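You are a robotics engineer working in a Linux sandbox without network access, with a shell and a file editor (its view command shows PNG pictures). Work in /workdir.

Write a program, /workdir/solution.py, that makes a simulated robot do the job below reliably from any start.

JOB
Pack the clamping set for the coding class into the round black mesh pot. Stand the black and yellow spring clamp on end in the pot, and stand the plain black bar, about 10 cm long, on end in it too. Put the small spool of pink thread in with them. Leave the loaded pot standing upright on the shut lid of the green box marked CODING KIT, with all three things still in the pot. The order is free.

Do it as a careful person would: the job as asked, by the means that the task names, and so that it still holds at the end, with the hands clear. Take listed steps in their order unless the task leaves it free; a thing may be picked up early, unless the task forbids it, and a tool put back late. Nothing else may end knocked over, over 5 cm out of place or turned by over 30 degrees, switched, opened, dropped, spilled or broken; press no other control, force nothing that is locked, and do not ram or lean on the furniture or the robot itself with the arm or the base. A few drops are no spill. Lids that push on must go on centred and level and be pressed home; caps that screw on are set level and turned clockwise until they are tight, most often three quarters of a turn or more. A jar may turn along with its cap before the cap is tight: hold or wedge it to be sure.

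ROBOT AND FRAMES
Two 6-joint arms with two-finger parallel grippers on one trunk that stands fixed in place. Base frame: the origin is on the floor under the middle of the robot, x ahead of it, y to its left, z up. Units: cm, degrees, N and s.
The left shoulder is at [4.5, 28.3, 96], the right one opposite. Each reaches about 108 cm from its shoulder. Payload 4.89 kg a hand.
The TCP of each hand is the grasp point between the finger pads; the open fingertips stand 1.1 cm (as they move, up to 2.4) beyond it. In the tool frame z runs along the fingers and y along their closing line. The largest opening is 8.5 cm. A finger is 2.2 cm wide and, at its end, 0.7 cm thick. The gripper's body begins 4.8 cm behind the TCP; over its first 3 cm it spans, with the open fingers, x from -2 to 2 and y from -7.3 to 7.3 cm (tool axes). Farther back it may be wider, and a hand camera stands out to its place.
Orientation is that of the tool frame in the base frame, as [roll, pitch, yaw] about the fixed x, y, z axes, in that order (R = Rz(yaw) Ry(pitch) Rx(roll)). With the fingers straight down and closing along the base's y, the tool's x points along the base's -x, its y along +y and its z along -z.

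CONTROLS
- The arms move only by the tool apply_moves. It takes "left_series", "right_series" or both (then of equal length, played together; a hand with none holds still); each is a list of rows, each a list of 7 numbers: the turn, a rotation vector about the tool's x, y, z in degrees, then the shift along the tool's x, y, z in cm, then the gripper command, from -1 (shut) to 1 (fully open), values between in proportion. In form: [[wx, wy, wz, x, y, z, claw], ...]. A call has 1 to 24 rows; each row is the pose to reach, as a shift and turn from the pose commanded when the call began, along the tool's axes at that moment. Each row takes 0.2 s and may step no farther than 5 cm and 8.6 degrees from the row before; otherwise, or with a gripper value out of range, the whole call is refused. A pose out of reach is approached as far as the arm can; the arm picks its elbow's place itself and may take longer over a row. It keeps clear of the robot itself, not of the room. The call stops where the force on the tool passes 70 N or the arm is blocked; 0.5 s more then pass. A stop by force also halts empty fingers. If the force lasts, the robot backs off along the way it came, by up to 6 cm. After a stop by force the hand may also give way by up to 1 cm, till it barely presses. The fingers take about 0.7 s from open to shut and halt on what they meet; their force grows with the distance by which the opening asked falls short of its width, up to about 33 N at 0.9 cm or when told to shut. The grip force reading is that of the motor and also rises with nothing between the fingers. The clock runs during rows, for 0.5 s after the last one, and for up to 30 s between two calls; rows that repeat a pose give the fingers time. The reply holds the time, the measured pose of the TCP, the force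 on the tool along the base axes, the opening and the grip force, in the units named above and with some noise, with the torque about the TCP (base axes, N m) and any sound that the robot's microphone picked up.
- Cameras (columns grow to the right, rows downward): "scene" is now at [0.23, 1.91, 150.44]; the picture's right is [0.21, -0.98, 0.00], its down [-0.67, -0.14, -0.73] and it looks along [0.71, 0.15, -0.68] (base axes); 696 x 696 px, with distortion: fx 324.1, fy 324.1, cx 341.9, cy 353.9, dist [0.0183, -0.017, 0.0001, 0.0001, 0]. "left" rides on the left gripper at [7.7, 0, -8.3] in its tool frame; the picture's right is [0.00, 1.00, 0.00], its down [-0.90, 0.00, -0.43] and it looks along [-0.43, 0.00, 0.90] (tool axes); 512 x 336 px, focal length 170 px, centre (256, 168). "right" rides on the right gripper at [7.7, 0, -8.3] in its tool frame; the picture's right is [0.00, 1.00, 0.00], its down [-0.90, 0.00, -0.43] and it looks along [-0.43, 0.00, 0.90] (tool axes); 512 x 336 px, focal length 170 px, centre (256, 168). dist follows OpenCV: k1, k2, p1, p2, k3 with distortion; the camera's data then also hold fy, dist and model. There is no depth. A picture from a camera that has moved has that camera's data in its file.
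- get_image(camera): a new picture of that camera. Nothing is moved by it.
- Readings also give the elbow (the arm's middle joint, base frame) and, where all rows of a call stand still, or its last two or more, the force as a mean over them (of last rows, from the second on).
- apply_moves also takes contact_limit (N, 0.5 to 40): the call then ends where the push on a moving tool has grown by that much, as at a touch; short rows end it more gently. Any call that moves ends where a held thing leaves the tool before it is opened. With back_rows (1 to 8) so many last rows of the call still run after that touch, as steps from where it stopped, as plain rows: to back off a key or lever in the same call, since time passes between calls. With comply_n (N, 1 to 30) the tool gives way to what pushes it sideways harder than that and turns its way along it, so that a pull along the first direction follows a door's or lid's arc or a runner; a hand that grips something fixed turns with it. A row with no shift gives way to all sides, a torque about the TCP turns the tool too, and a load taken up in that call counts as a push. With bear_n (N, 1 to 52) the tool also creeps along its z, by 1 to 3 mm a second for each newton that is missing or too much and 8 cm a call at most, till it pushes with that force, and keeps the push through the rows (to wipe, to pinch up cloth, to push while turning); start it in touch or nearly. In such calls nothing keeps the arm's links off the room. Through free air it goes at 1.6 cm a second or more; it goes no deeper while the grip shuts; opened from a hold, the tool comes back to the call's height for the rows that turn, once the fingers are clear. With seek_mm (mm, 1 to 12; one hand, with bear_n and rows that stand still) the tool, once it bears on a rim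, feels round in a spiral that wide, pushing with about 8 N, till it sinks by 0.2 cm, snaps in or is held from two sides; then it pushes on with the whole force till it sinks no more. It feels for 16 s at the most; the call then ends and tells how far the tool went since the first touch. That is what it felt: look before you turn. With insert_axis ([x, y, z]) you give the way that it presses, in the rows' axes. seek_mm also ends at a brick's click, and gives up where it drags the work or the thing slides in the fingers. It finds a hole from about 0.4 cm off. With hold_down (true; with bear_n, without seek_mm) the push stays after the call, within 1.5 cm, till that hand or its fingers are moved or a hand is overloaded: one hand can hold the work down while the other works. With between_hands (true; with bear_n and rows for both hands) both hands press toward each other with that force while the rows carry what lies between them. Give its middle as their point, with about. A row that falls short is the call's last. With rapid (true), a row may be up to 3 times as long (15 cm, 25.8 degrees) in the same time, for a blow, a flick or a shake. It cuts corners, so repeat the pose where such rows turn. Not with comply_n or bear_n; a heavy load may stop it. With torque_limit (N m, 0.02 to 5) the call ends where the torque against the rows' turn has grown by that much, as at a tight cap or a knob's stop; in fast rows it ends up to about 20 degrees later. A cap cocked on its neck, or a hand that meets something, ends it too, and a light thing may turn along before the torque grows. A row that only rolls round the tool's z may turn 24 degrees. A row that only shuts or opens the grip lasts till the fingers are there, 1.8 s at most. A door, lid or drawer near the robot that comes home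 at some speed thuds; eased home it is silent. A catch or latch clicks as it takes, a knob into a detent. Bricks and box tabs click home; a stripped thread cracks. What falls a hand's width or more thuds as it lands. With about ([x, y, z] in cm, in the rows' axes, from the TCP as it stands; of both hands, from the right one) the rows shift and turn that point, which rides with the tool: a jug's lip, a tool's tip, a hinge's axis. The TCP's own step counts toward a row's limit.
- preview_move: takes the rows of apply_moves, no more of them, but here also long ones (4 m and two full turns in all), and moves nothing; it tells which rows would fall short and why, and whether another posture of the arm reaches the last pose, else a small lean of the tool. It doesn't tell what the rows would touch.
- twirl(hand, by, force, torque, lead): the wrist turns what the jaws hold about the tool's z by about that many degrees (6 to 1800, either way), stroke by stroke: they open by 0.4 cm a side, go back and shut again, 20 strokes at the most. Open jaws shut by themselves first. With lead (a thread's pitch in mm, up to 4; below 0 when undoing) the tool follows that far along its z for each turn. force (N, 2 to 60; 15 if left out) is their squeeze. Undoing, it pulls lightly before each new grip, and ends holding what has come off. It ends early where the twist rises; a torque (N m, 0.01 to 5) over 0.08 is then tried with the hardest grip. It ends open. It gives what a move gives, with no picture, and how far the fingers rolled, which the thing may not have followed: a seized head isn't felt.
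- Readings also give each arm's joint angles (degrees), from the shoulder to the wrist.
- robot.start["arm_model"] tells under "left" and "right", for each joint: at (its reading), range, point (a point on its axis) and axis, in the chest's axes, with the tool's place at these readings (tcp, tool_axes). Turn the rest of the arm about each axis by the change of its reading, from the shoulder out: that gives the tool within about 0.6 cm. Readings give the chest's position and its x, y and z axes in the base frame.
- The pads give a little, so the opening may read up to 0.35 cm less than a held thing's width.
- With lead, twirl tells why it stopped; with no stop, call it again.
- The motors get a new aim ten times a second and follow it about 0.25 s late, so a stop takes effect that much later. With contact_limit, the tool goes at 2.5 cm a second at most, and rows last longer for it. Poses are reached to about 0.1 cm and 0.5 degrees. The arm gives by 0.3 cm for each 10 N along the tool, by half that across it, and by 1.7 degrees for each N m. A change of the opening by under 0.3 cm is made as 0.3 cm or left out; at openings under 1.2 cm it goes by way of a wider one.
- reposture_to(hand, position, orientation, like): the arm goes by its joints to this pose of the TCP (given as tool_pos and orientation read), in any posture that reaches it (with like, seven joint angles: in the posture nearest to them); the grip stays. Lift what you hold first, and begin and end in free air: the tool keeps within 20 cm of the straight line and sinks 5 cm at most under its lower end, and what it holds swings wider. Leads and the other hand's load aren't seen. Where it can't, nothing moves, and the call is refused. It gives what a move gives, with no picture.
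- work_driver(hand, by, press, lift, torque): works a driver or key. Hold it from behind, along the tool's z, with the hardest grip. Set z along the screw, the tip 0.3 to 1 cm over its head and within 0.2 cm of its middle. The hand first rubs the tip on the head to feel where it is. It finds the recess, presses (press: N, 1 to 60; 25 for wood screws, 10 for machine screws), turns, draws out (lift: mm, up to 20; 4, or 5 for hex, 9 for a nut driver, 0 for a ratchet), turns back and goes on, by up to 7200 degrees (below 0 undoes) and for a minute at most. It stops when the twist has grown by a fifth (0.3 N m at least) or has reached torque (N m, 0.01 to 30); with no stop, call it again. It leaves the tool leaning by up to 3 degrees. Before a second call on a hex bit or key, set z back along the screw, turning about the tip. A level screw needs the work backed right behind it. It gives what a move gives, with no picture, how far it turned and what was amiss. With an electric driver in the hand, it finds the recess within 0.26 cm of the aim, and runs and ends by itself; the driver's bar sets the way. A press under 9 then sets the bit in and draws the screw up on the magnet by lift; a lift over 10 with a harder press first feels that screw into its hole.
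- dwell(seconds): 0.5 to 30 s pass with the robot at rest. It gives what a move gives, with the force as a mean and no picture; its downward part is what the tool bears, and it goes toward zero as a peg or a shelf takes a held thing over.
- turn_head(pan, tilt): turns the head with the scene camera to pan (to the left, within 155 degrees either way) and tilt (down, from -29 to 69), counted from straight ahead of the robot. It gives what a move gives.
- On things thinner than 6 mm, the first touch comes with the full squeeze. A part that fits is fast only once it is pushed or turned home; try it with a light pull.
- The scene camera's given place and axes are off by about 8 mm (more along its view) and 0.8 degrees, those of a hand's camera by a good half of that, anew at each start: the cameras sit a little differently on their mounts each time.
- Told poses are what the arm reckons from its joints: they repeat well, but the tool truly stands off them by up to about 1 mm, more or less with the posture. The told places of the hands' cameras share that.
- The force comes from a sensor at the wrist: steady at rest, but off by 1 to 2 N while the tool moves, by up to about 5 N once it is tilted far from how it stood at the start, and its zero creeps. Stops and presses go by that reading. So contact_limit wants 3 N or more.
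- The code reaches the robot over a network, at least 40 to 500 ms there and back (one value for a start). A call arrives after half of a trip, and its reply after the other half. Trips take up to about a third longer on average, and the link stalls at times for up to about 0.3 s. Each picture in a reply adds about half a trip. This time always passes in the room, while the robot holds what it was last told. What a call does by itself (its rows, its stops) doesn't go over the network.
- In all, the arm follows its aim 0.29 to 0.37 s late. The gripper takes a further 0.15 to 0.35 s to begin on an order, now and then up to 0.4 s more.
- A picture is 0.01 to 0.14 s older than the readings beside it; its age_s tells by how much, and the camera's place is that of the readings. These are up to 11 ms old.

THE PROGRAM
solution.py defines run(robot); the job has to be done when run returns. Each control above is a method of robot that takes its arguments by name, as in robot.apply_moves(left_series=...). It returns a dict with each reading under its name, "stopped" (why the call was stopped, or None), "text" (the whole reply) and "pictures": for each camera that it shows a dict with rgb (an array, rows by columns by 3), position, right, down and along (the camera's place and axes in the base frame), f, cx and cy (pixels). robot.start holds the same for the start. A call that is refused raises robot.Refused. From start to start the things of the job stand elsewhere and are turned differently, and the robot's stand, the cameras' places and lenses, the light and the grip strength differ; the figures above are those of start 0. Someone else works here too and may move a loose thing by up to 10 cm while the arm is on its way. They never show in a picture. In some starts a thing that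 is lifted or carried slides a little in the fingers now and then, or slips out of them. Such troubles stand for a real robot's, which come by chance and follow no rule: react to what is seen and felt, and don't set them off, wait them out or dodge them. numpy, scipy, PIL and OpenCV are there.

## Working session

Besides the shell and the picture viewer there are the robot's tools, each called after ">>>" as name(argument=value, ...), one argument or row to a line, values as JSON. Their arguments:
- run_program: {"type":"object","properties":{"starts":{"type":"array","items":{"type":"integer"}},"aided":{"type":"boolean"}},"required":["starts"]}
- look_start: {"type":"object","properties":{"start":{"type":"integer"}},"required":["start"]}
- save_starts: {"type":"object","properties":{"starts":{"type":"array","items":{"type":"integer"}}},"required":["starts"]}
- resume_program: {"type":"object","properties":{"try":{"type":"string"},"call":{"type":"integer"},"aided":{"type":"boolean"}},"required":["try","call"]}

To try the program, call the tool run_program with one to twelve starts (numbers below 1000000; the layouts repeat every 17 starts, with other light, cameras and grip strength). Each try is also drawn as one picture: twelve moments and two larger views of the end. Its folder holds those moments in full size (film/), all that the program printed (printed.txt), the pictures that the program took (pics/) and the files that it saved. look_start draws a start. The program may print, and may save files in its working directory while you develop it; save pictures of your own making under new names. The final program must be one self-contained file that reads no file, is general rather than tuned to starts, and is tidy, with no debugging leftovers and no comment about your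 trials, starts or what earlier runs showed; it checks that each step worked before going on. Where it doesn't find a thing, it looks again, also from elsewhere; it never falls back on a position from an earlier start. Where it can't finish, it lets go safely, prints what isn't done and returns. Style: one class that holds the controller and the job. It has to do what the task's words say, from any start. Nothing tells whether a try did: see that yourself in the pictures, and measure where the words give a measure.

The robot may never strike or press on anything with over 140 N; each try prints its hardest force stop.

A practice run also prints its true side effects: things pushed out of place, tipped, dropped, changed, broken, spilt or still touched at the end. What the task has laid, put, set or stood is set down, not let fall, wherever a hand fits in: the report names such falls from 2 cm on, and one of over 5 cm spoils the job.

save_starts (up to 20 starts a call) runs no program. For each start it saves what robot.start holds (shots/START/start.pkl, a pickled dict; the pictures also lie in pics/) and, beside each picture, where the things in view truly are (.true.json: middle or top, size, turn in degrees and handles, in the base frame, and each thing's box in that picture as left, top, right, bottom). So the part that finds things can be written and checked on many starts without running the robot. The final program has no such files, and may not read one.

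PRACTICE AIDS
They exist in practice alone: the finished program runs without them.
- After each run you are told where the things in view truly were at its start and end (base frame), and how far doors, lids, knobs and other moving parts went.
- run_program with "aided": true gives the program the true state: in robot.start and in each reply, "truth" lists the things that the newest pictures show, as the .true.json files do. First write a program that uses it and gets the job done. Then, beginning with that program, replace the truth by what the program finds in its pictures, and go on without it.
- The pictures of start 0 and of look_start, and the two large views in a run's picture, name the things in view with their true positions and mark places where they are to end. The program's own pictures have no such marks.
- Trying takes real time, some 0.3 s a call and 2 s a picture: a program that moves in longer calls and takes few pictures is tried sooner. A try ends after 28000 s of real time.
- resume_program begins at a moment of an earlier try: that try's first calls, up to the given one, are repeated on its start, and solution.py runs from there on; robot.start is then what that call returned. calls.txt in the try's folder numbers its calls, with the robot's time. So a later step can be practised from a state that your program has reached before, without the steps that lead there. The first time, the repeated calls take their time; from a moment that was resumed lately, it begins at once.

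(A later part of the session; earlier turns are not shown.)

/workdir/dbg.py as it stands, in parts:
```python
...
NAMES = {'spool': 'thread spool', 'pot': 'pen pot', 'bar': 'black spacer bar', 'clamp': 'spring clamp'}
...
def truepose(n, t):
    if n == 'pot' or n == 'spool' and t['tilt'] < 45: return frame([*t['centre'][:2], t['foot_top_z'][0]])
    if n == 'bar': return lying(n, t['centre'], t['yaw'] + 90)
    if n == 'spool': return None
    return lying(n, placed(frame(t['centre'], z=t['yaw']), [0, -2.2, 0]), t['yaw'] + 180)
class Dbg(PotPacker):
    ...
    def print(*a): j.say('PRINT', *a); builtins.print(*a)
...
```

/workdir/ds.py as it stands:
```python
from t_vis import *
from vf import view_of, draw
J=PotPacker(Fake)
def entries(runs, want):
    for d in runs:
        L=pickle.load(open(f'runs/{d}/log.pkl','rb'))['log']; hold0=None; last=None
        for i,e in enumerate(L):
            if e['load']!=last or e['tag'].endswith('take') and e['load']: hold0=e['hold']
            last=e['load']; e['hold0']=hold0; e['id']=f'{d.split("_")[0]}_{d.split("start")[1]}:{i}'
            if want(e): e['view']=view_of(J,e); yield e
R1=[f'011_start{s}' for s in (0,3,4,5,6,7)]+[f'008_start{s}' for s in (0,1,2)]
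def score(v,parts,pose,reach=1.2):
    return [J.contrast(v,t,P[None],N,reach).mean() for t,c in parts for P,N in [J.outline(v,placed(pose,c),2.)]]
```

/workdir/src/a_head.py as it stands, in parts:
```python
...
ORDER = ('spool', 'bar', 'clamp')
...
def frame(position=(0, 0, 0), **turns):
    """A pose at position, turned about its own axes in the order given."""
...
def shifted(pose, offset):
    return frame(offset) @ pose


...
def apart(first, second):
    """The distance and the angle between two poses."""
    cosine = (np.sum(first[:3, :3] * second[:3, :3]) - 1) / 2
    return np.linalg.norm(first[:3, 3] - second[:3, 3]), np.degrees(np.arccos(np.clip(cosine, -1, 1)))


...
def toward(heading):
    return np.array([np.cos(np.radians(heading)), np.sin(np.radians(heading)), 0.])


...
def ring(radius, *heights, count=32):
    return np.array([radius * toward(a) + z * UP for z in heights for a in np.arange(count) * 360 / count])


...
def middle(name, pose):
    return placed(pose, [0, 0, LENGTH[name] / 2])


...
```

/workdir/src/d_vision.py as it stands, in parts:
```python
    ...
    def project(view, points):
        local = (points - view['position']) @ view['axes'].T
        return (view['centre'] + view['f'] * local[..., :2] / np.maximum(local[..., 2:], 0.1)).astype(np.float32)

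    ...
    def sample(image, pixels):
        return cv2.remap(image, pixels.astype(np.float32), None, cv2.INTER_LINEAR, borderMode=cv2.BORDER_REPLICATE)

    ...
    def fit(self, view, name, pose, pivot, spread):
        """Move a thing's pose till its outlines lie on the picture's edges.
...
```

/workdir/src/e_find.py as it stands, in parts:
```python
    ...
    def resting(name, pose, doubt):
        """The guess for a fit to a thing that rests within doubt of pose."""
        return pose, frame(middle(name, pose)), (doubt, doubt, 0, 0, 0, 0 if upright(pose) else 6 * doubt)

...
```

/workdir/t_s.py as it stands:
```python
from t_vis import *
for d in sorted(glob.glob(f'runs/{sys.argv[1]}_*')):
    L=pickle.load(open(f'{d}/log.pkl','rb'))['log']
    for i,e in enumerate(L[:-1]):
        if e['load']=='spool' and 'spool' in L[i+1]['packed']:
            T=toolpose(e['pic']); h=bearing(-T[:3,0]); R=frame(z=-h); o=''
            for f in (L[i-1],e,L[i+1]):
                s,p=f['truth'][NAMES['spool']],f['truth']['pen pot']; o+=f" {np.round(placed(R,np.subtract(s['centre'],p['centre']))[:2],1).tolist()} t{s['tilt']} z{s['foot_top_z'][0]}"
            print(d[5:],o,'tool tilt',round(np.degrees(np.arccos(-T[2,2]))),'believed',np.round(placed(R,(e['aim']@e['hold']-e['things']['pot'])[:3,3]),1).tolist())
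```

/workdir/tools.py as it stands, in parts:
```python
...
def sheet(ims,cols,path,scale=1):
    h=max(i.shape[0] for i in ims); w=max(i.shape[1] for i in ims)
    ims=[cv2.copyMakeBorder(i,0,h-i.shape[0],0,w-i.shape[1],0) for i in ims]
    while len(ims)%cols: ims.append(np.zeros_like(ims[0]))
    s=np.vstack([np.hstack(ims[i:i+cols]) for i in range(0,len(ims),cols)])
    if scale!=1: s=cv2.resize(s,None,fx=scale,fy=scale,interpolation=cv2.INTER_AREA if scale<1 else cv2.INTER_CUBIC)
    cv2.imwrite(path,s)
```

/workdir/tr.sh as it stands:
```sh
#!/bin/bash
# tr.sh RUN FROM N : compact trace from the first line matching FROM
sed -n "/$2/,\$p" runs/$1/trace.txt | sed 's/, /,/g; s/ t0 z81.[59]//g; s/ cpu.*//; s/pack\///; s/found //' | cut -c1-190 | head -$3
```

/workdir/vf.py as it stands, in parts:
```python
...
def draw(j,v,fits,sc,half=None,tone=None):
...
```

```bash
cd /workdir && ./tr.sh 012_start6 survey 130
```

```text
  45.8 survey lid [95.22,5.62,107.0] true [97.0,6.3,103.4] mount [0.12,-0.55,0.46] [0.08,-0.26,-0.0]
  55.1 PIC 17 inspect_pot pot:[72.0,5.5,86.4]
  55.1   fit pot 0/1 [0.74,0.93,0.79] m 0.26 moved [0.69,0.0] err [-0.1,0.16,0.0] 
  55.1 plan spool left tilt 16.0 slot -44.0
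  59.5 PIC 18 take pot:[72.0,5.5,86.4]
  59.5   fit spool 0/14 [0.46,0.67,1.0] m 0.35 moved [0.5,0.0] err [0.03,0.12,0.05] 
  62.8 PIC 19 take pot:[72.0,5.5,86.4]
  62.8   fit spool 0/14 [0.58,1.0,1.0] m 0.41 moved [0.07,0.0] err [0.06,0.06,0.05] 
  69.9   grip 2.76 36.5
  72.8 PIC 20 take spool:[58.1,10.5,97.6] t0 z95.4 pot:[72.0,5.5,86.4]
  72.8   fit spool 7/14 [0.58,1.0,1.0] m 0.61 moved [0.47,5.53] err [0.28,-0.0,-0.15] 
  77.3 PIC 21 inspect_pot spool:[75.5,-3.2,101.7] t6 z99.4 pot:[72.0,5.5,86.4]
  77.3   fit pot 0/1 [0.56,0.85,0.79] m 0.31 moved [0.17,0.0] err [0.02,0.28,0.0] 
  77.3   fit spool 0/14 [0.56,1.0,1.0] m 0.58 moved [0.0,0.0] err [0.27,-0.1,-0.17] 
  77.3 plan spool left tilt 10.47 slot -144.0
  87.4 PIC 22 insert spool:[70.9,5.1,95.6] t6 z93.3 pot:[72.0,5.5,86.4]
  87.4   fit spool 0/14 [0.57,0.48,0.83] m 0.27 moved [0.0,0.0] err [-0.18,-0.27,-0.25] 
  87.4   fit pot 0/1 [0.63,0.81,0.76] m 0.36 moved [0.27,0.0] err [0.19,0.07,0.0] 
  98.6 PIC 23 insert spool:[70.6,4.6,85.9] t6 z83.6 pot:[72.0,5.5,86.4]
  98.6   fit pot 0/1 [0.66,0.46,0.51] m 0.24 moved [0.14,0.0] err [0.24,0.2,0.0] 
 108.1 PIC 24 inspect_pot spool:[71.2,5.0,84.0] pot:[72.0,5.5,86.4]
 108.1   fit pot 0/1 [0.7,0.96,0.69] m 0.26 moved [0.32,0.0] err [-0.08,0.17,0.0] 
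 108.1   fit spool 7/22 [0.0,1.0,1.0] m 0.35 moved [0.88,0.0] err [-0.01,0.22,0.05] 
 108.1 plan bar right tilt 46.0 slot -63.0
 120.5 PIC 25 take spool:[71.2,5.0,84.0] pot:[72.0,5.5,86.4]
 120.5   fit bar 0/1 [0.87,0.73] m 0.42 moved [0.95,2.58] err [-0.06,0.12,0.0] 
 123.5 PIC 26 take spool:[71.2,5.0,84.0] pot:[72.0,5.5,86.4]
 123.5   fit bar 0/1 [0.87,0.76] m 0.42 moved [0.09,0.49] err [-0.09,0.06,0.0] 
 129.7   grip 1.6 35.6
 132.6 PIC 27 take spool:[71.2,5.0,84.0] pot:[72.0,5.5,86.4] bar:[54.9,-26.3,96.4] t0 z95.5
 132.6   fit bar 0/14 [0.99,0.76] m 0.44 moved [0.0,0.0] err [0.01,0.06,0.0] 
 139.5 PIC 28 inspect_pot spool:[71.2,5.0,84.0] pot:[72.0,5.5,86.4] bar:[73.6,-3.4,100.4] t54 z95.9
 139.5   fit pot 0/1 [0.54,0.87,0.83] m 0.32 moved [0.24,0.0] err [0.13,0.05,0.0] 
 139.5   fit bar 0/14 [0.8,0.76] m 0.43 moved [0.0,0.0] err [-0.05,0.07,0.08] 
 139.5 plan bar right tilt 46.0 slot -63.0
 145.3 PIC 29 insert spool:[71.2,5.0,84.0] pot:[72.0,5.5,86.4] bar:[73.0,4.0,98.1] t90 z93.1
 145.3   fit bar 0/14 [0.89,0.71] m 0.33 moved [0.0,0.0] err [-0.05,-0.06,0.1] 
 157.5   STOP right touch short [-0.03,-0.02,1.53] F [1.1,-1.5,0.4] op 1.6 z 92.1
 157.5 PIC 30 insert spool:[71.2,5.0,84.0] pot:[72.0,5.5,86.4] bar:[73.2,3.4,86.9] t89 z81.9
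 157.5   fit pot 0/1 [0.27,0.81,0.63] m 0.25 moved [0.07,0.0] err [0.14,-0.02,0.0] 
 164.6 PIC 31 inspect_pot spool:[71.2,5.0,84.0] pot:[72.0,5.5,86.4] bar:[73.1,3.5,86.9] t90 z81.9
 164.6   fit pot 0/1 [0.61,0.87,0.64] m 0.26 moved [0.07,0.0] err [0.11,0.05,0.0] 
 164.6   fit spool 0/22 [0.0,1.0,1.0] m 0.27 moved [0.04,0.0] err [0.14,0.08,0.05] 
 164.6 plan clamp left tilt 71.67 slot -90.0
 177.7 PIC 32 take spool:[71.2,5.0,84.0] pot:[72.0,5.5,86.4] bar:[73.1,3.5,86.9] t90 z81.9
 177.7   fit clamp 0/1 [1.0,1.0,1.0] m 0.84 moved [0.86,2.46] err [-0.17,0.01,0.0] 
 180.5 PIC 33 take spool:[71.2,5.0,84.0] pot:[72.0,5.5,86.4] bar:[73.1,3.5,86.9] t90 z81.9
 180.5   fit clamp 0/1 [1.0,1.0,1.0] m 0.79 moved [0.07,0.03] err [-0.1,0.01,0.0] 
 186.6   grip 1.52 35.9
 189.5 PIC 34 take spool:[71.2,5.0,84.0] pot:[72.0,5.5,86.4] bar:[73.1,3.5,86.9] t90 z81.9 clamp:[72.3,28.7,96.7] t1 z95.4
 189.5   fit clamp 0/14 [0.82,0.86,0.96] m 0.68 moved [0.37,0.99] err [-0.15,-0.09,-0.13] 
 196.7 PIC 35 inspect_pot spool:[71.2,5.0,84.0] pot:[72.0,5.5,86.4] bar:[73.1,3.5,86.9] t90 z81.9 clamp:[70.1,-7.4,100.7] t28 z96.0
 196.7   fit pot 0/1 [0.53,0.8,0.81] m 0.31 moved [0.24,0.0] err [0.0,0.26,0.0] 
 196.7   fit clamp 0/14 [0.84,0.84,1.0] m 0.62 moved [0.25,0.49] err [-0.09,0.01,-0.34] 
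 196.7 plan clamp left tilt 71.19 slot -70.0
 203.8 PIC 36 insert spool:[71.2,5.0,84.0] pot:[72.0,5.5,86.4] bar:[73.1,3.5,86.9] t90 z81.9 clamp:[69.7,5.7,101.0] t81 z93.4
 203.8   fit clamp 0/14 [0.76,0.78,1.0] m 0.55 moved [0.23,0.84] err [0.06,-0.15,-0.25] 
 214.2   STOP left touch short [0.0,0.09,2.87] F [1.0,-0.2,-1.2] op 1.52 z 99.45
 218.5   STOP left touch short [-0.02,-0.02,2.8] F [0.5,-0.3,-1.2] op 1.52 z 99.44
 222.9   STOP left touch short [0.03,0.04,2.9] F [0.6,-0.5,-0.2] op 1.52 z 99.51
 227.3   STOP left touch short [0.0,0.0,2.94] F [0.5,0.1,-1.4] op 1.52 z 99.52
 231.8   STOP left touch short [0.01,-0.03,2.99] F [0.7,-0.7,-0.8] op 1.52 z 99.51
 236.6   STOP left touch short [0.0,0.05,2.87] F [0.6,-0.3,-1.2] op 1.52 z 99.48
 237.9 PRINT Setback: the clamp does not get to the floor of the pot.
 245.7 PIC 37 inspect_pot spool:[70.6,6.4,84.0] pot:[71.6,6.8,86.4] bar:[72.3,4.5,86.9] t90 z81.9 clamp:[69.9,-7.2,100.7] t28 z96.0
 245.7   fit pot 0/1 [0.56,0.75,0.84] m 0.34 moved [1.37,0.0] err [0.0,0.27,0.0] 
 245.7   fit clamp 0/14 [0.86,0.86,1.0] m 0.63 moved [0.17,0.46] err [-0.06,-0.0,-0.31] 
 245.7 plan clamp left tilt 71.37 slot -90.0
 253.2 PIC 38 insert spool:[70.6,6.4,84.0] pot:[71.6,6.8,86.4] bar:[72.3,4.5,86.9] t90 z81.9 clamp:[69.3,7.6,101.1] t81 z93.4
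 253.2   fit clamp 0/14 [0.85,0.8,1.0] m 0.59 moved [0.54,2.18] err [0.09,0.12,-0.26] 
 262.9   STOP left touch short [0.01,-0.01,3.09] F [-0.2,0.3,-3.0] op 1.44 z 99.55
 271.1   STOP left touch short [-0.0,-0.01,1.23] F [0.5,-0.6,-0.3] op 1.44 z 95.35
 271.1 PIC 39 insert spool:[70.6,6.5,84.0] pot:[71.5,7.1,86.4] bar:[72.3,4.7,86.9] t90 z81.9 clamp:[69.4,8.3,89.6] t81 z81.9
 271.1   fit pot 0/1 [0.26,0.2,0.44] m 0.1 moved [0.07,0.0] err [0.12,0.04,0.0] NONE
 271.1 PRINT Setback: the pot is not where it was.
 298.5 search pot [86.0,-7.0,86.4] true [71.5,7.1,86.4] 0
 298.5 PRINT Setback: a place is out of reach.
 300.7 PRINT Setback: a place is out of reach.
 302.4 PRINT Setback: a place is out of reach.
 304.2 PRINT Setback: a place is out of reach.
 305.9 PRINT Setback: a place is out of reach.
 307.6 PRINT Setback: a place is out of reach.
 309.5 PRINT Setback: a place is out of reach.
 311.2 PRINT Setback: a place is out of reach.
 313.0 PRINT Setback: a place is out of reach.
 314.7 PRINT Setback: a place is out of reach.
 316.4 PRINT Setback: a place is out of reach.
 318.1 PRINT Setback: a place is out of reach.
 319.9 PRINT Setback: a place is out of reach.
 321.8 PRINT Setback: a place is out of reach.
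 323.5 PRINT Setback: a place is out of reach.
 323.5 PRINT Not done
```

```bash
cd /workdir && ls runs/012_start6 runs/012_start6/film; cat t_vis.py; python3 t_s.py 012
```

```text
runs/012_start6:
calls.txt
film
film.png
log.pkl
pics
printed.txt
solution.py
trace.txt

runs/012_start6/film:
00_0s.png
01_21s.png
02_38s.png
03_63s.png
04_86s.png
05_108s.png
06_140s.png
07_172s.png
08_208s.png
09_246s.png
10_288s.png
11_331s.png
import glob, sys, time
from tools import *
exec(''.join(open(f).read() for f in sorted(glob.glob('src/[a-y]_*.py'))))
NAMES={'spool':'thread spool','pot':'pen pot','bar':'black spacer bar','clamp':'spring clamp'}
class Fake:
    start={h+k:v for h in SIDE for k,v in (('_tool_pos',[30,52*SIDE[h],122]),('_orientation',[180,0,180]))}
def toolpose(p):
    M=np.array([[0,1,0],[-0.9026,0,-0.4305],[-0.4305,0,0.9026]]); R=np.array([p['right'],p['down'],p['along']]).T@M
    T=np.eye(4); T[:3,:3]=R; T[:3,3]=p['position']-R@[7.7,0,-8.35]; return T
def truepose(n,t):
    if n in('spool','pot'): return frame([*t['centre'][:2],t['foot_top_z'][0]])
    if n=='bar': return lying(n,t['centre'],t['yaw']+90)
    return lying(n,placed(frame(t['centre'],z=t['yaw']),[0,-2.2,0]),t["yaw"]+180)@frame([0,0,-.1])
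def overlay(j,v,name,pose,sc=3,half=70):
    im=cv2.resize((255*(v['rgb'][:,:,::-1]/255.)**.7).astype(np.uint8),None,fx=sc,fy=sc,interpolation=cv2.INTER_CUBIC); allp=[]
    for tone,c in OUTLINES[name]:
        P,N=j.outline(v,placed(pose,c)); p=j.project(v,P); allp.append(p)
        for q in p: cv2.circle(im,tuple(int(a) for a in (q+.5)*sc),1,(0,0,255) if tone!='pink' else (0,255,0),-1)
    m=(np.vstack(allp).min(0)+np.vstack(allp).max(0))/2
    return cv2.getRectSubPix(im,(int(2*half*sc),int(2*half*sc)),tuple(float(a) for a in m*sc))
def setup(d):
    L=pickle.load(open(d+'/log.pkl','rb')); j=PotPacker(Fake); T={}
    for t,c,r in L: T.update({x['name']:x for x in r['truth']})
    for h in SIDE:
        j.hand=h; P=[r['pictures'][c] for t,c,r in L if t=='A' and c==h]; assert j.calibrate(P,toolpose(P[-1]))
    V=[]
    for t,c,r in L: j.hand=c; V.append(j.prepare(r['pictures'][c]))
    return j,V,T
if __name__=='__main__':
  out=[]
  for d in sorted(glob.glob('runs/007_*')):
    j,V,T=setup(d)
    for VV in (V,V[:9]):
      for n in NAMES:
        t0=time.time(); p,s=j.search(n,VV); tp=truepose(n,T[NAMES[n]]); mid=[0,0,LENGTH[n]/2]
        m=j.maps.max(0); i,k=np.unravel_index(m.argmax(),m.shape); m[max(i-16,0):i+16,max(k-16,0):k+16]=0
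        i,k=np.unravel_index(m.argmax(),m.shape)
        print(' ',n,np.round(placed(p,mid)-placed(tp,mid),1)[:2],round(np.degrees(np.arccos(np.clip(abs(p[:3,2]@tp[:3,2]),-1,1)))),'%.2f/%.2f'%(s,m.max()),(int(10+i/2),int(k/2-70)),end='')
      print(' %.1f'%(time.time()-t0))
    H=j.stereo_heights(V[:9])
    out.append(cv2.resize(cv2.applyColorMap(np.clip(H[:25:-1,::-1]*7,0,255).astype(np.uint8),cv2.COLORMAP_TURBO),None,fx=3,fy=3,interpolation=0))
  sheet(out,3,'v/a.png')
012_start3  [1.4, -0.0] t2 z93.2 [2.0, -0.0] t2 z83.7 [1.8, -1.2] t0 z81.9 tool tilt 8 believed [2.1, 0.0, 2.1]
012_start4  [1.4, -0.0] t0 z93.2 [2.0, -0.0] t0 z83.9 [2.1, -0.6] t0 z81.9 tool tilt 16 believed [2.1, -0.0, 2.3]
012_start5  [1.3, -0.1] t6 z93.2 [1.9, -0.1] t6 z83.6 [1.2, -0.1] t0 z81.9 tool tilt 11 believed [2.1, -0.0, 2.1]
012_start6  [1.1, -0.3] t6 z93.3 [1.7, -0.1] t6 z83.6 [0.9, -0.1] t0 z81.9 tool tilt 10 believed [2.1, -0.0, 2.1]
012_start7  [1.3, 0.1] t5 z93.2 [1.8, -0.1] t5 z83.7 [1.6, 0.0] t0 z81.9 tool tilt 11 believed [2.1, -0.0, 2.1]
012_start9  [1.6, -0.1] t1 z93.1 [2.0, -0.2] t1 z83.9 [2.0, -0.2] t0 z81.9 tool tilt 16 believed [2.1, -0.1, 2.5]
```

View /workdir/runs/012_start6/film.png

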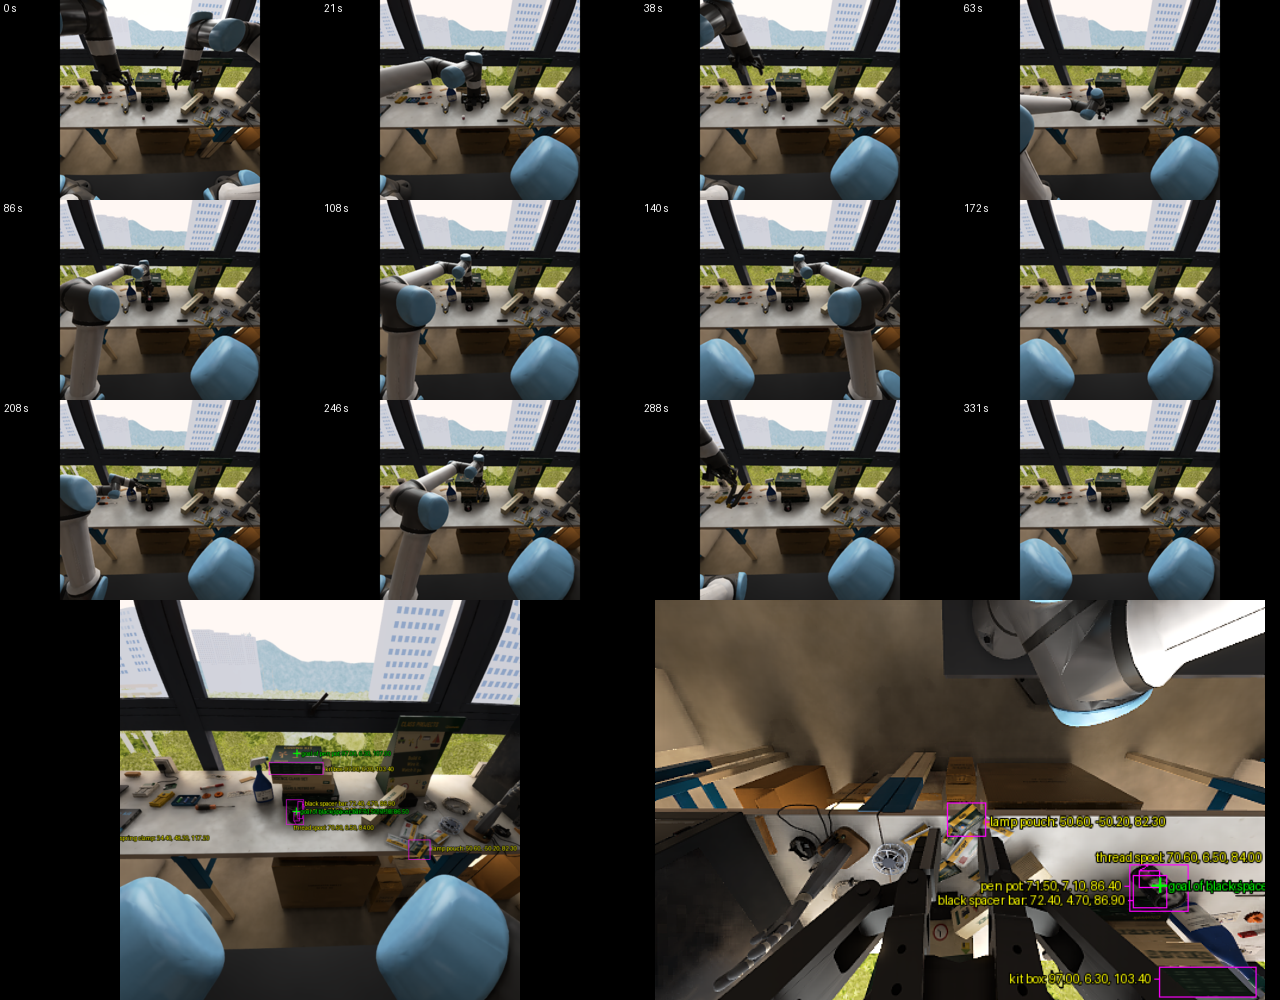

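```bash
cd /workdir && python3 vf.py 3 012_start6 x2.2,90 22 23 24 30 31 35 36 37 39
```

```text
(no output)
```

View /workdir/v/a.png

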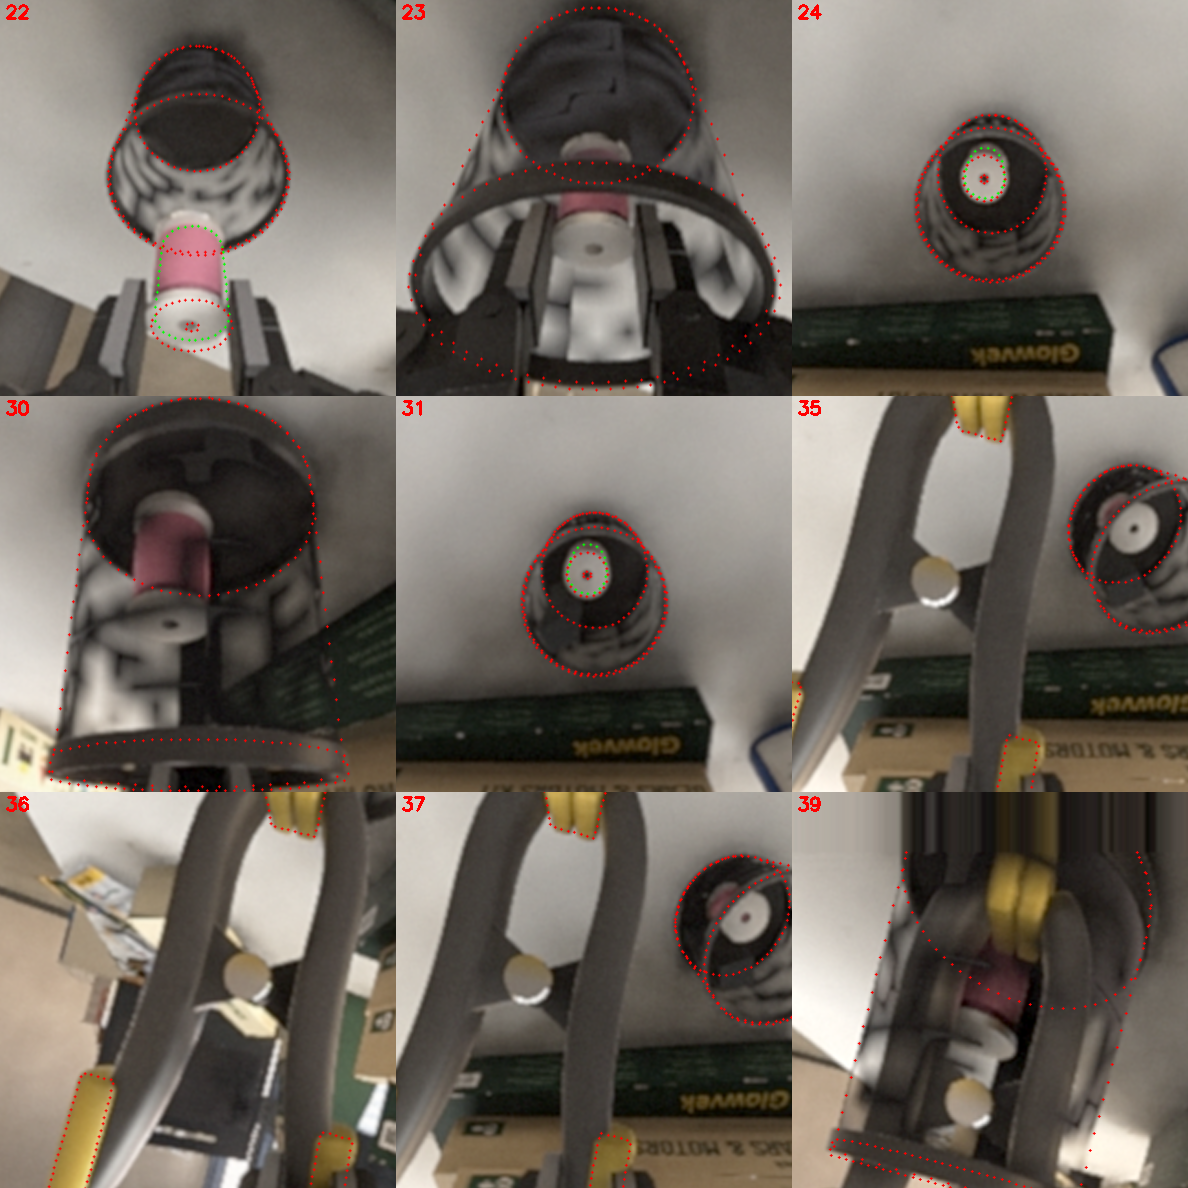

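```bash
cd /workdir && ./tr.sh 012_start5 "plan bar" 150 | grep -v "^ *[0-9.]* *fit pot 0/1.*m 0.[23]" | sed 's/spool:\[[^]]*\]//' | cut -c1-150 | head -75
```

```text
 100.8 plan bar right tilt 62.0 slot 47.0
 109.4 PIC 25 take  pot:[49.7,10.6,86.4]
 109.4   fit bar 0/1 [1.0,0.73] m 0.5 moved [1.15,4.46] err [-0.15,0.04,0.0] 
 111.7 PIC 26 take  pot:[49.7,10.6,86.4]
 111.7   fit bar 0/1 [1.0,0.74] m 0.5 moved [0.04,0.07] err [-0.12,0.05,0.0] 
 117.6   grip 1.59 21.1
 120.4 PIC 27 take  pot:[49.7,10.6,86.4] bar:[64.7,-0.6,96.4] t0 z95.5
 120.4   fit bar 0/14 [1.0,0.77] m 0.56 moved [0.0,0.0] err [-0.02,0.05,0.0] 
 127.0 PIC 28 inspect_pot  pot:[49.7,10.6,86.4] bar:[50.0,19.6,101.0] t38 z97.2
 127.0   fit pot 0/1 [0.73,0.83,0.94] m 0.45 moved [0.1,0.0] err [-0.05,-0.13,0.0] 
 127.0   fit bar 0/14 [1.0,0.77] m 0.86 moved [0.0,0.0] err [-0.03,-0.09,-0.04] 
 127.0 plan bar right tilt 62.0 slot 47.0
 133.1 PIC 29 insert  pot:[49.7,10.6,86.4] bar:[51.0,11.8,98.0] t91 z93.0
 133.1   fit bar 0/14 [0.87,0.58] m 0.53 moved [0.0,0.0] err [-0.13,-0.01,0.2] 
 144.9   STOP right touch short [0.0,-0.03,1.73] F [-2.3,-0.1,-1.2] op 1.59 z 92.26
 144.9 PIC 30 insert  pot:[49.7,10.6,86.4] bar:[51.4,12.3,86.9] t90 z81.9
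 144.9 PRINT Setback: the pot is not where it was.
 152.3   STOP right stopped in row 6 (right hand): the held thing left the tool; the commanded pose is now the measured one short [7.78,61.0,-16.21] F
 152.3 PRINT Setback: a move was cut short.
 174.9 search pot [79.5,12.0,86.4] true [49.7,10.6,86.4] 0
 195.3 search bar [64.5,-3.0,82.4] true [65.6,-3.3,82.4] 0
 195.3 PRINT Setback: a place is out of reach.
 198.8 PRINT Setback: a place is out of reach.
 201.6 PRINT Setback: a place is out of reach.
 204.3 PRINT Setback: a place is out of reach.
 207.0 PRINT Setback: a place is out of reach.
 209.8 PRINT Setback: a place is out of reach.
 212.6 PRINT Setback: a place is out of reach.
 215.3 PRINT Setback: a place is out of reach.
 218.1 PRINT Setback: a place is out of reach.
 220.8 PRINT Setback: a place is out of reach.
 223.5 PRINT Setback: a place is out of reach.
 226.3 PRINT Setback: a place is out of reach.
 229.0 PRINT Setback: a place is out of reach.
 231.7 PRINT Setback: a place is out of reach.
 234.4 PRINT Setback: a place is out of reach.
 234.4 PRINT Not done
```

```bash
cd /workdir && cat > t_w.py <<'E'
from ds import *
R=[d[5:] for d in sorted(glob.glob('runs/01[12]_*'))]
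rng=np.random.default_rng(1); st={}
t0=time.time(); n=0
for e in entries(R,lambda e:e['tag'].endswith('inspect_pot') and 'pen pot' in e['truth'] and e['truth']['pen pot']['tilt']<5):
    tp=truepose('pot',e['truth']['pen pot'])
    if np.linalg.norm((tp-e['things']['pot'])[:3,3])>2: continue
    for k in range(3):
        p=shifted(tp,rng.uniform(3,10)*toward(rng.uniform(0,360)))
        out,f,m=J.fit(e['view'],'pot',*J.resting('pot',p,6)); n+=1
        out2,f2,m2=J.fit(e['view'],'pot',*J.resting('pot',out,.8))
        ok=apart(out2,tp)[0]<.7; st.setdefault(e['load'],[]).append(ok)
        if not ok: print(e['id'],e['load'],np.round(f2,2),round(m2,2),round(apart(out2,tp)[0],1))
print({k:(sum(v),len(v)) for k,v in st.items()},(time.time()-t0)/n)
E
python3 t_w.py
```

```text
011_0:35 None [0.51 0.14 0.34] 0.19 9.5
011_0:35 None [0.49 0.14 0.34] 0.19 9.5
{None: (np.int64(142), 144), 'spool': (np.int64(18), 18), 'bar': (np.int64(18), 18), 'clamp': (np.int64(18), 18)} 0.45225931658889307
```

```bash
cd /workdir && cat > t_i.py <<'E'
from ds import *
R=[d[5:] for d in sorted(glob.glob('runs/01[12]_*'))]
for d in R:
    E=list(entries([d],lambda e:e['load'] in ORDER)); last={}
    for e in E:
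        if e['tag'].endswith('take'): last[e['load']]=e
        if e['tag'].endswith('insert') and (e['aim']@e['hold'])[2,3]<86:
            _,f,m=J.fit(e['view'],'pot',*J.resting('pot',e['things']['pot'],.5))
            n=last[e['load']]; p=n['aim']@np.linalg.inv(e['aim'])@e['things']['pot']
            _,f2,m2=J.fit(n['view'],'pot',p,p,(.5,.5,0,0,0,0))
            print(e['id'],e['load'],np.round(f,2),round(m,2),'neg',np.round(f2,2),round(m2,2))
E
python3 t_i.py
```

```text
011_0:22 spool [0.39 0.67 0.63] 0.22 neg [0.29 0.01 0.11] 0.03
011_0:28 bar [0.21 0.76 0.69] 0.22 neg [0. 0. 0.] -0.0
011_0:34 clamp [0.24 0.69 0.67] 0.21 neg [0.07 0.07 0.21] 0.02
011_3:22 spool [0.56 0.74 0.59] 0.25 neg [0.09 0.17 0.16] 0.03
011_3:28 bar [0.33 0.73 0.67] 0.24 neg [0.13 0.09 0.07] 0.02
011_3:48 clamp [0.36 0.71 0.8 ] 0.26 neg [0.03 0.17 0.17] 0.05
011_4:22 spool [0.6  0.74 0.67] 0.29 neg [0.27 0.04 0.09] 0.04
011_4:57 bar [0.34 0.8  0.77] 0.26 neg [0.07 0.   0.07] 0.01
011_4:60 bar [0.5  0.9  0.77] 0.35 neg [0.01 0.   0.07] -0.0
011_4:77 clamp [0.43 0.44 0.61] 0.24 neg [0.07 0.06 0.16] 0.05
011_5:22 spool [0.64 0.73 0.7 ] 0.32 neg [0.2 0.  0.1] 0.04
011_5:28 bar [0.33 0.89 0.81] 0.32 neg [0.   0.14 0.14] 0.03
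011_6:22 spool [0.16 0.73 0.69] 0.18 neg [0.24 0.03 0.14] 0.04
011_6:28 bar [0.27 0.7  0.64] 0.22 neg [0.09 0.24 0.13] 0.04
011_7:22 spool [0.39 0.71 0.59] 0.24 neg [0.34 0.04 0.07] 0.04
011_7:30 bar [0.31 0.84 0.63] 0.25 neg [0.03 0.01 0.1 ] 0.0
011_7:34 bar [0.34 0.84 0.63] 0.24 neg [0.03 0.01 0.09] 0.0
011_7:63 bar [0.57 0.83 0.63] 0.28 neg [0.26 0.07 0.13] 0.02
012_3:23 spool [0.43 0.64 0.6 ] 0.24 neg [0.03 0.14 0.13] 0.01
012_3:56 bar [0.49 0.47 0.63] 0.24 neg [0.09 0.07 0.04] 0.02
012_3:63 clamp [0.36 0.77 0.83] 0.29 neg [0.11 0.17 0.14] 0.06
012_4:23 spool [0.63 0.8  0.63] 0.3 neg [0.3  0.   0.16] 0.03
012_4:48 bar [0.41 0.83 0.8 ] 0.29 neg [0.03 0.07 0.09] 0.01
012_4:55 clamp [0.34 0.76 0.83] 0.28 neg [0.07 0.04 0.2 ] 0.03
012_5:23 spool [0.63 0.71 0.63] 0.31 neg [0.17 0.   0.11] 0.05
012_5:30 bar [0.49 0.44 0.37] 0.22 neg [0.1  0.07 0.04] 0.02
012_6:23 spool [0.66 0.46 0.51] 0.24 neg [0.24 0.03 0.17] 0.04
012_6:30 bar [0.27 0.81 0.63] 0.25 neg [0.09 0.23 0.17] 0.03
012_6:39 clamp [0.26 0.2  0.44] 0.1 neg [0.   0.04 0.14] 0.02
012_7:35 spool [0.49 0.73 0.53] 0.25 neg [0.17 0.11 0.17] 0.06
012_7:42 bar [0.29 0.81 0.63] 0.21 neg [0.06 0.01 0.04] 0.01
012_7:54 clamp [0.36 0.77 0.74] 0.26 neg [0.1  0.04 0.14] 0.03
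012_9:23 spool [0.54 0.83 0.54] 0.3 neg [0.2  0.01 0.04] 0.03
012_9:30 bar [0.44 0.64 0.53] 0.23 neg [0.01 0.1  0.07] 0.03
012_9:37 clamp [0.36 0.77 0.83] 0.29 neg [0.1  0.11 0.26] 0.05
```

```bash
cd /workdir && cat > t_b.py <<'E'
from ds import *
R=[d[5:] for d in sorted(glob.glob('runs/01[12]_*'))]
def barscore(views,pot):
    feet=np.vstack([ring(2.5,.4,count=20),ring(1.3,.4,count=10),[[0,0,.4]]]); tops=np.vstack([ring(2.7,10.4,count=24),ring(1.4,10.4,count=12),[[0,0,10.4]]])
    F,T=[np.array(a) for a in zip(*itertools.product(feet,tops))]
    s=np.linspace(.05,.95,30)[:,None,None]; P=pot+F+s*(T-F)
    worst=0
    for v in views:
        px=J.project(v,P); size=int(1.0*v['f']/np.linalg.norm(v['position']-pot))|1
        lit=cv2.dilate(v['light'],cv2.getStructuringElement(2,(size,size)))
        ref=np.percentile(J.sample(v['light'],J.project(v,pot+ring(7,0))[None]),70)
        worst=np.maximum(worst,np.sort(J.sample(lit,px),0)[-4:].mean(0)/ref)
    k=np.argmin(worst); return worst[k],F[k],T[k]
for d in R:
    E=list(entries([d],lambda e:e['tag'].endswith('inspect_pot') and 'spool' in e['packed'] and 'clamp' not in e['packed'] and e['fits']))
    for has in (0,1):
        V=[e for e in E if ('bar' in e['packed'])==has]
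        a=[e for e in V if not e['load']][:1]+[e for e in V if e['load']][:1]
        if len(a)<2: continue
        pot=a[0]['fits'][0][4][:3,3]
        o=[barscore([e['view'] for e in b],pot) for b in (a[:1],a[1:],a)]
        print(d,has,[round(float(x[0]),2) for x in o],np.round(o[2][1][:2],1),np.round(o[2][2][:2],1),np.round(np.subtract(a[0]['truth'][NAMES['bar']]['centre'],pot)[:2],1) if has else '')
E
python3 t_b.py
```

```text
011_start5 1 [0.08, 1.02, 1.03] [ 0.8 -2.4] [-2.7  0. ] [0.2 2.1]
012_start3 0 [0.17, 0.2, 0.23] [-1.1  0.8] [-2.6 -0.7] 
012_start3 1 [0.11, 0.14, 0.15] [-2.  -1.5] [-2.6  0.7] [1.1 0.6]
012_start4 0 [0.15, 0.15, 0.19] [-1.5 -2. ] [-2.6  0.7] 
012_start4 1 [0.12, 0.14, 0.15] [-1.1 -0.8] [-2.6  0.7] [2.2 1. ]
012_start5 0 [0.15, 0.17, 0.21] [-1.5 -2. ] [-2.3  1.3] 
012_start6 0 [0.09, 0.08, 0.18] [ 2.4 -0.8] [-0.  -1.4] 
012_start6 1 [0.06, 0.13, 0.15] [2.4 0.8] [-0.  -1.4] [ 1. -2.]
012_start7 0 [0.16, 0.13, 0.18] [-1.5 -2. ] [-2.6  0.7] 
012_start7 1 [0.08, 0.14, 0.14] [-1.5 -2. ] [-2.6  0.7] [2. 1.]
012_start9 0 [0.15, 0.18, 0.19] [0. 0.] [-2.6 -0.7] 
012_start9 1 [0.07, 0.16, 0.16] [-1.1 -0.8] [-2.3  1.3] [1.9 1.4]
```

```bash
cd /workdir && cat > t_f.py <<'E'
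from ds import *
out=[]
for e in entries(['012_start3','012_start4','012_start9'],lambda e:e['tag'].endswith('shelve')):
    v=e['view']; pot=e['things']['pot'] if not e['load'] else e['aim']@e['hold']; ch=pot@np.linalg.inv(e['things']['pot'])
    p,f,m=J.fit(v,'pot',pot,pot,(.5,.5,.3,0,0,0)); c=ch@e['things']['clamp']
    c2,f2,m2=J.fit(v,'handles',c,frame(middle('clamp',c)),(0.8, 0.8, 0.2, 5, 5, 10))
    s=ch@e['things']['spool']; s2,f3,m3=J.fit(v,'spool',s,s,(.6,.6,.2,0,0,0))
    print(e['id'],np.round(f,2),round(m,2),np.round(f2,2),round(m2,2),np.round(f3,2),round(m3,2))
    out.append(draw(J,v,[('pot',p),('handles',c2)],.8))
sheet(out,3,'v/a.png')
E
python3 t_f.py
```

```text
012_3:68 [0.36 0.57 0.41] 0.18 [0.23 0.04] 0.05 [0.38 0.19 0.  ] 0.14
012_3:69 [0.49 0.52 0.41] 0.16 [0.47 1.  ] 0.45 [0.24 0.78 0.  ] 0.18
012_3:70 [0.47 0.39 0.59] 0.17 [0.43 0.83] 0.37 [0.33 0.38 0.33] 0.19
012_4:60 [0.39 0.64 0.64] 0.26 [0.06 0.09] 0.02 [0.14 0.32 0.  ] 0.13
012_4:61 [0.43 0.52 0.71] 0.18 [0.77 1.  ] 0.6 [0.15 0.75 0.33] 0.16
012_4:62 [0.53 0.56 0.74] 0.24 [0.97 0.97] 0.74 [0.17 0.27 0.  ] 0.07
012_9:42 [0.34 0.7  0.56] 0.28 [0.08 0.05] 0.02 [0.09 0.48 0.  ] 0.06
012_9:43 [0.33 0.75 0.79] 0.22 [0.57 1.  ] 0.62 [0.   0.53 0.67] 0.08
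012_9:44 [0.51 0.67 0.84] 0.31 [0.86 1.  ] 0.64 [0.22 0.07 0.  ] 0.02
```

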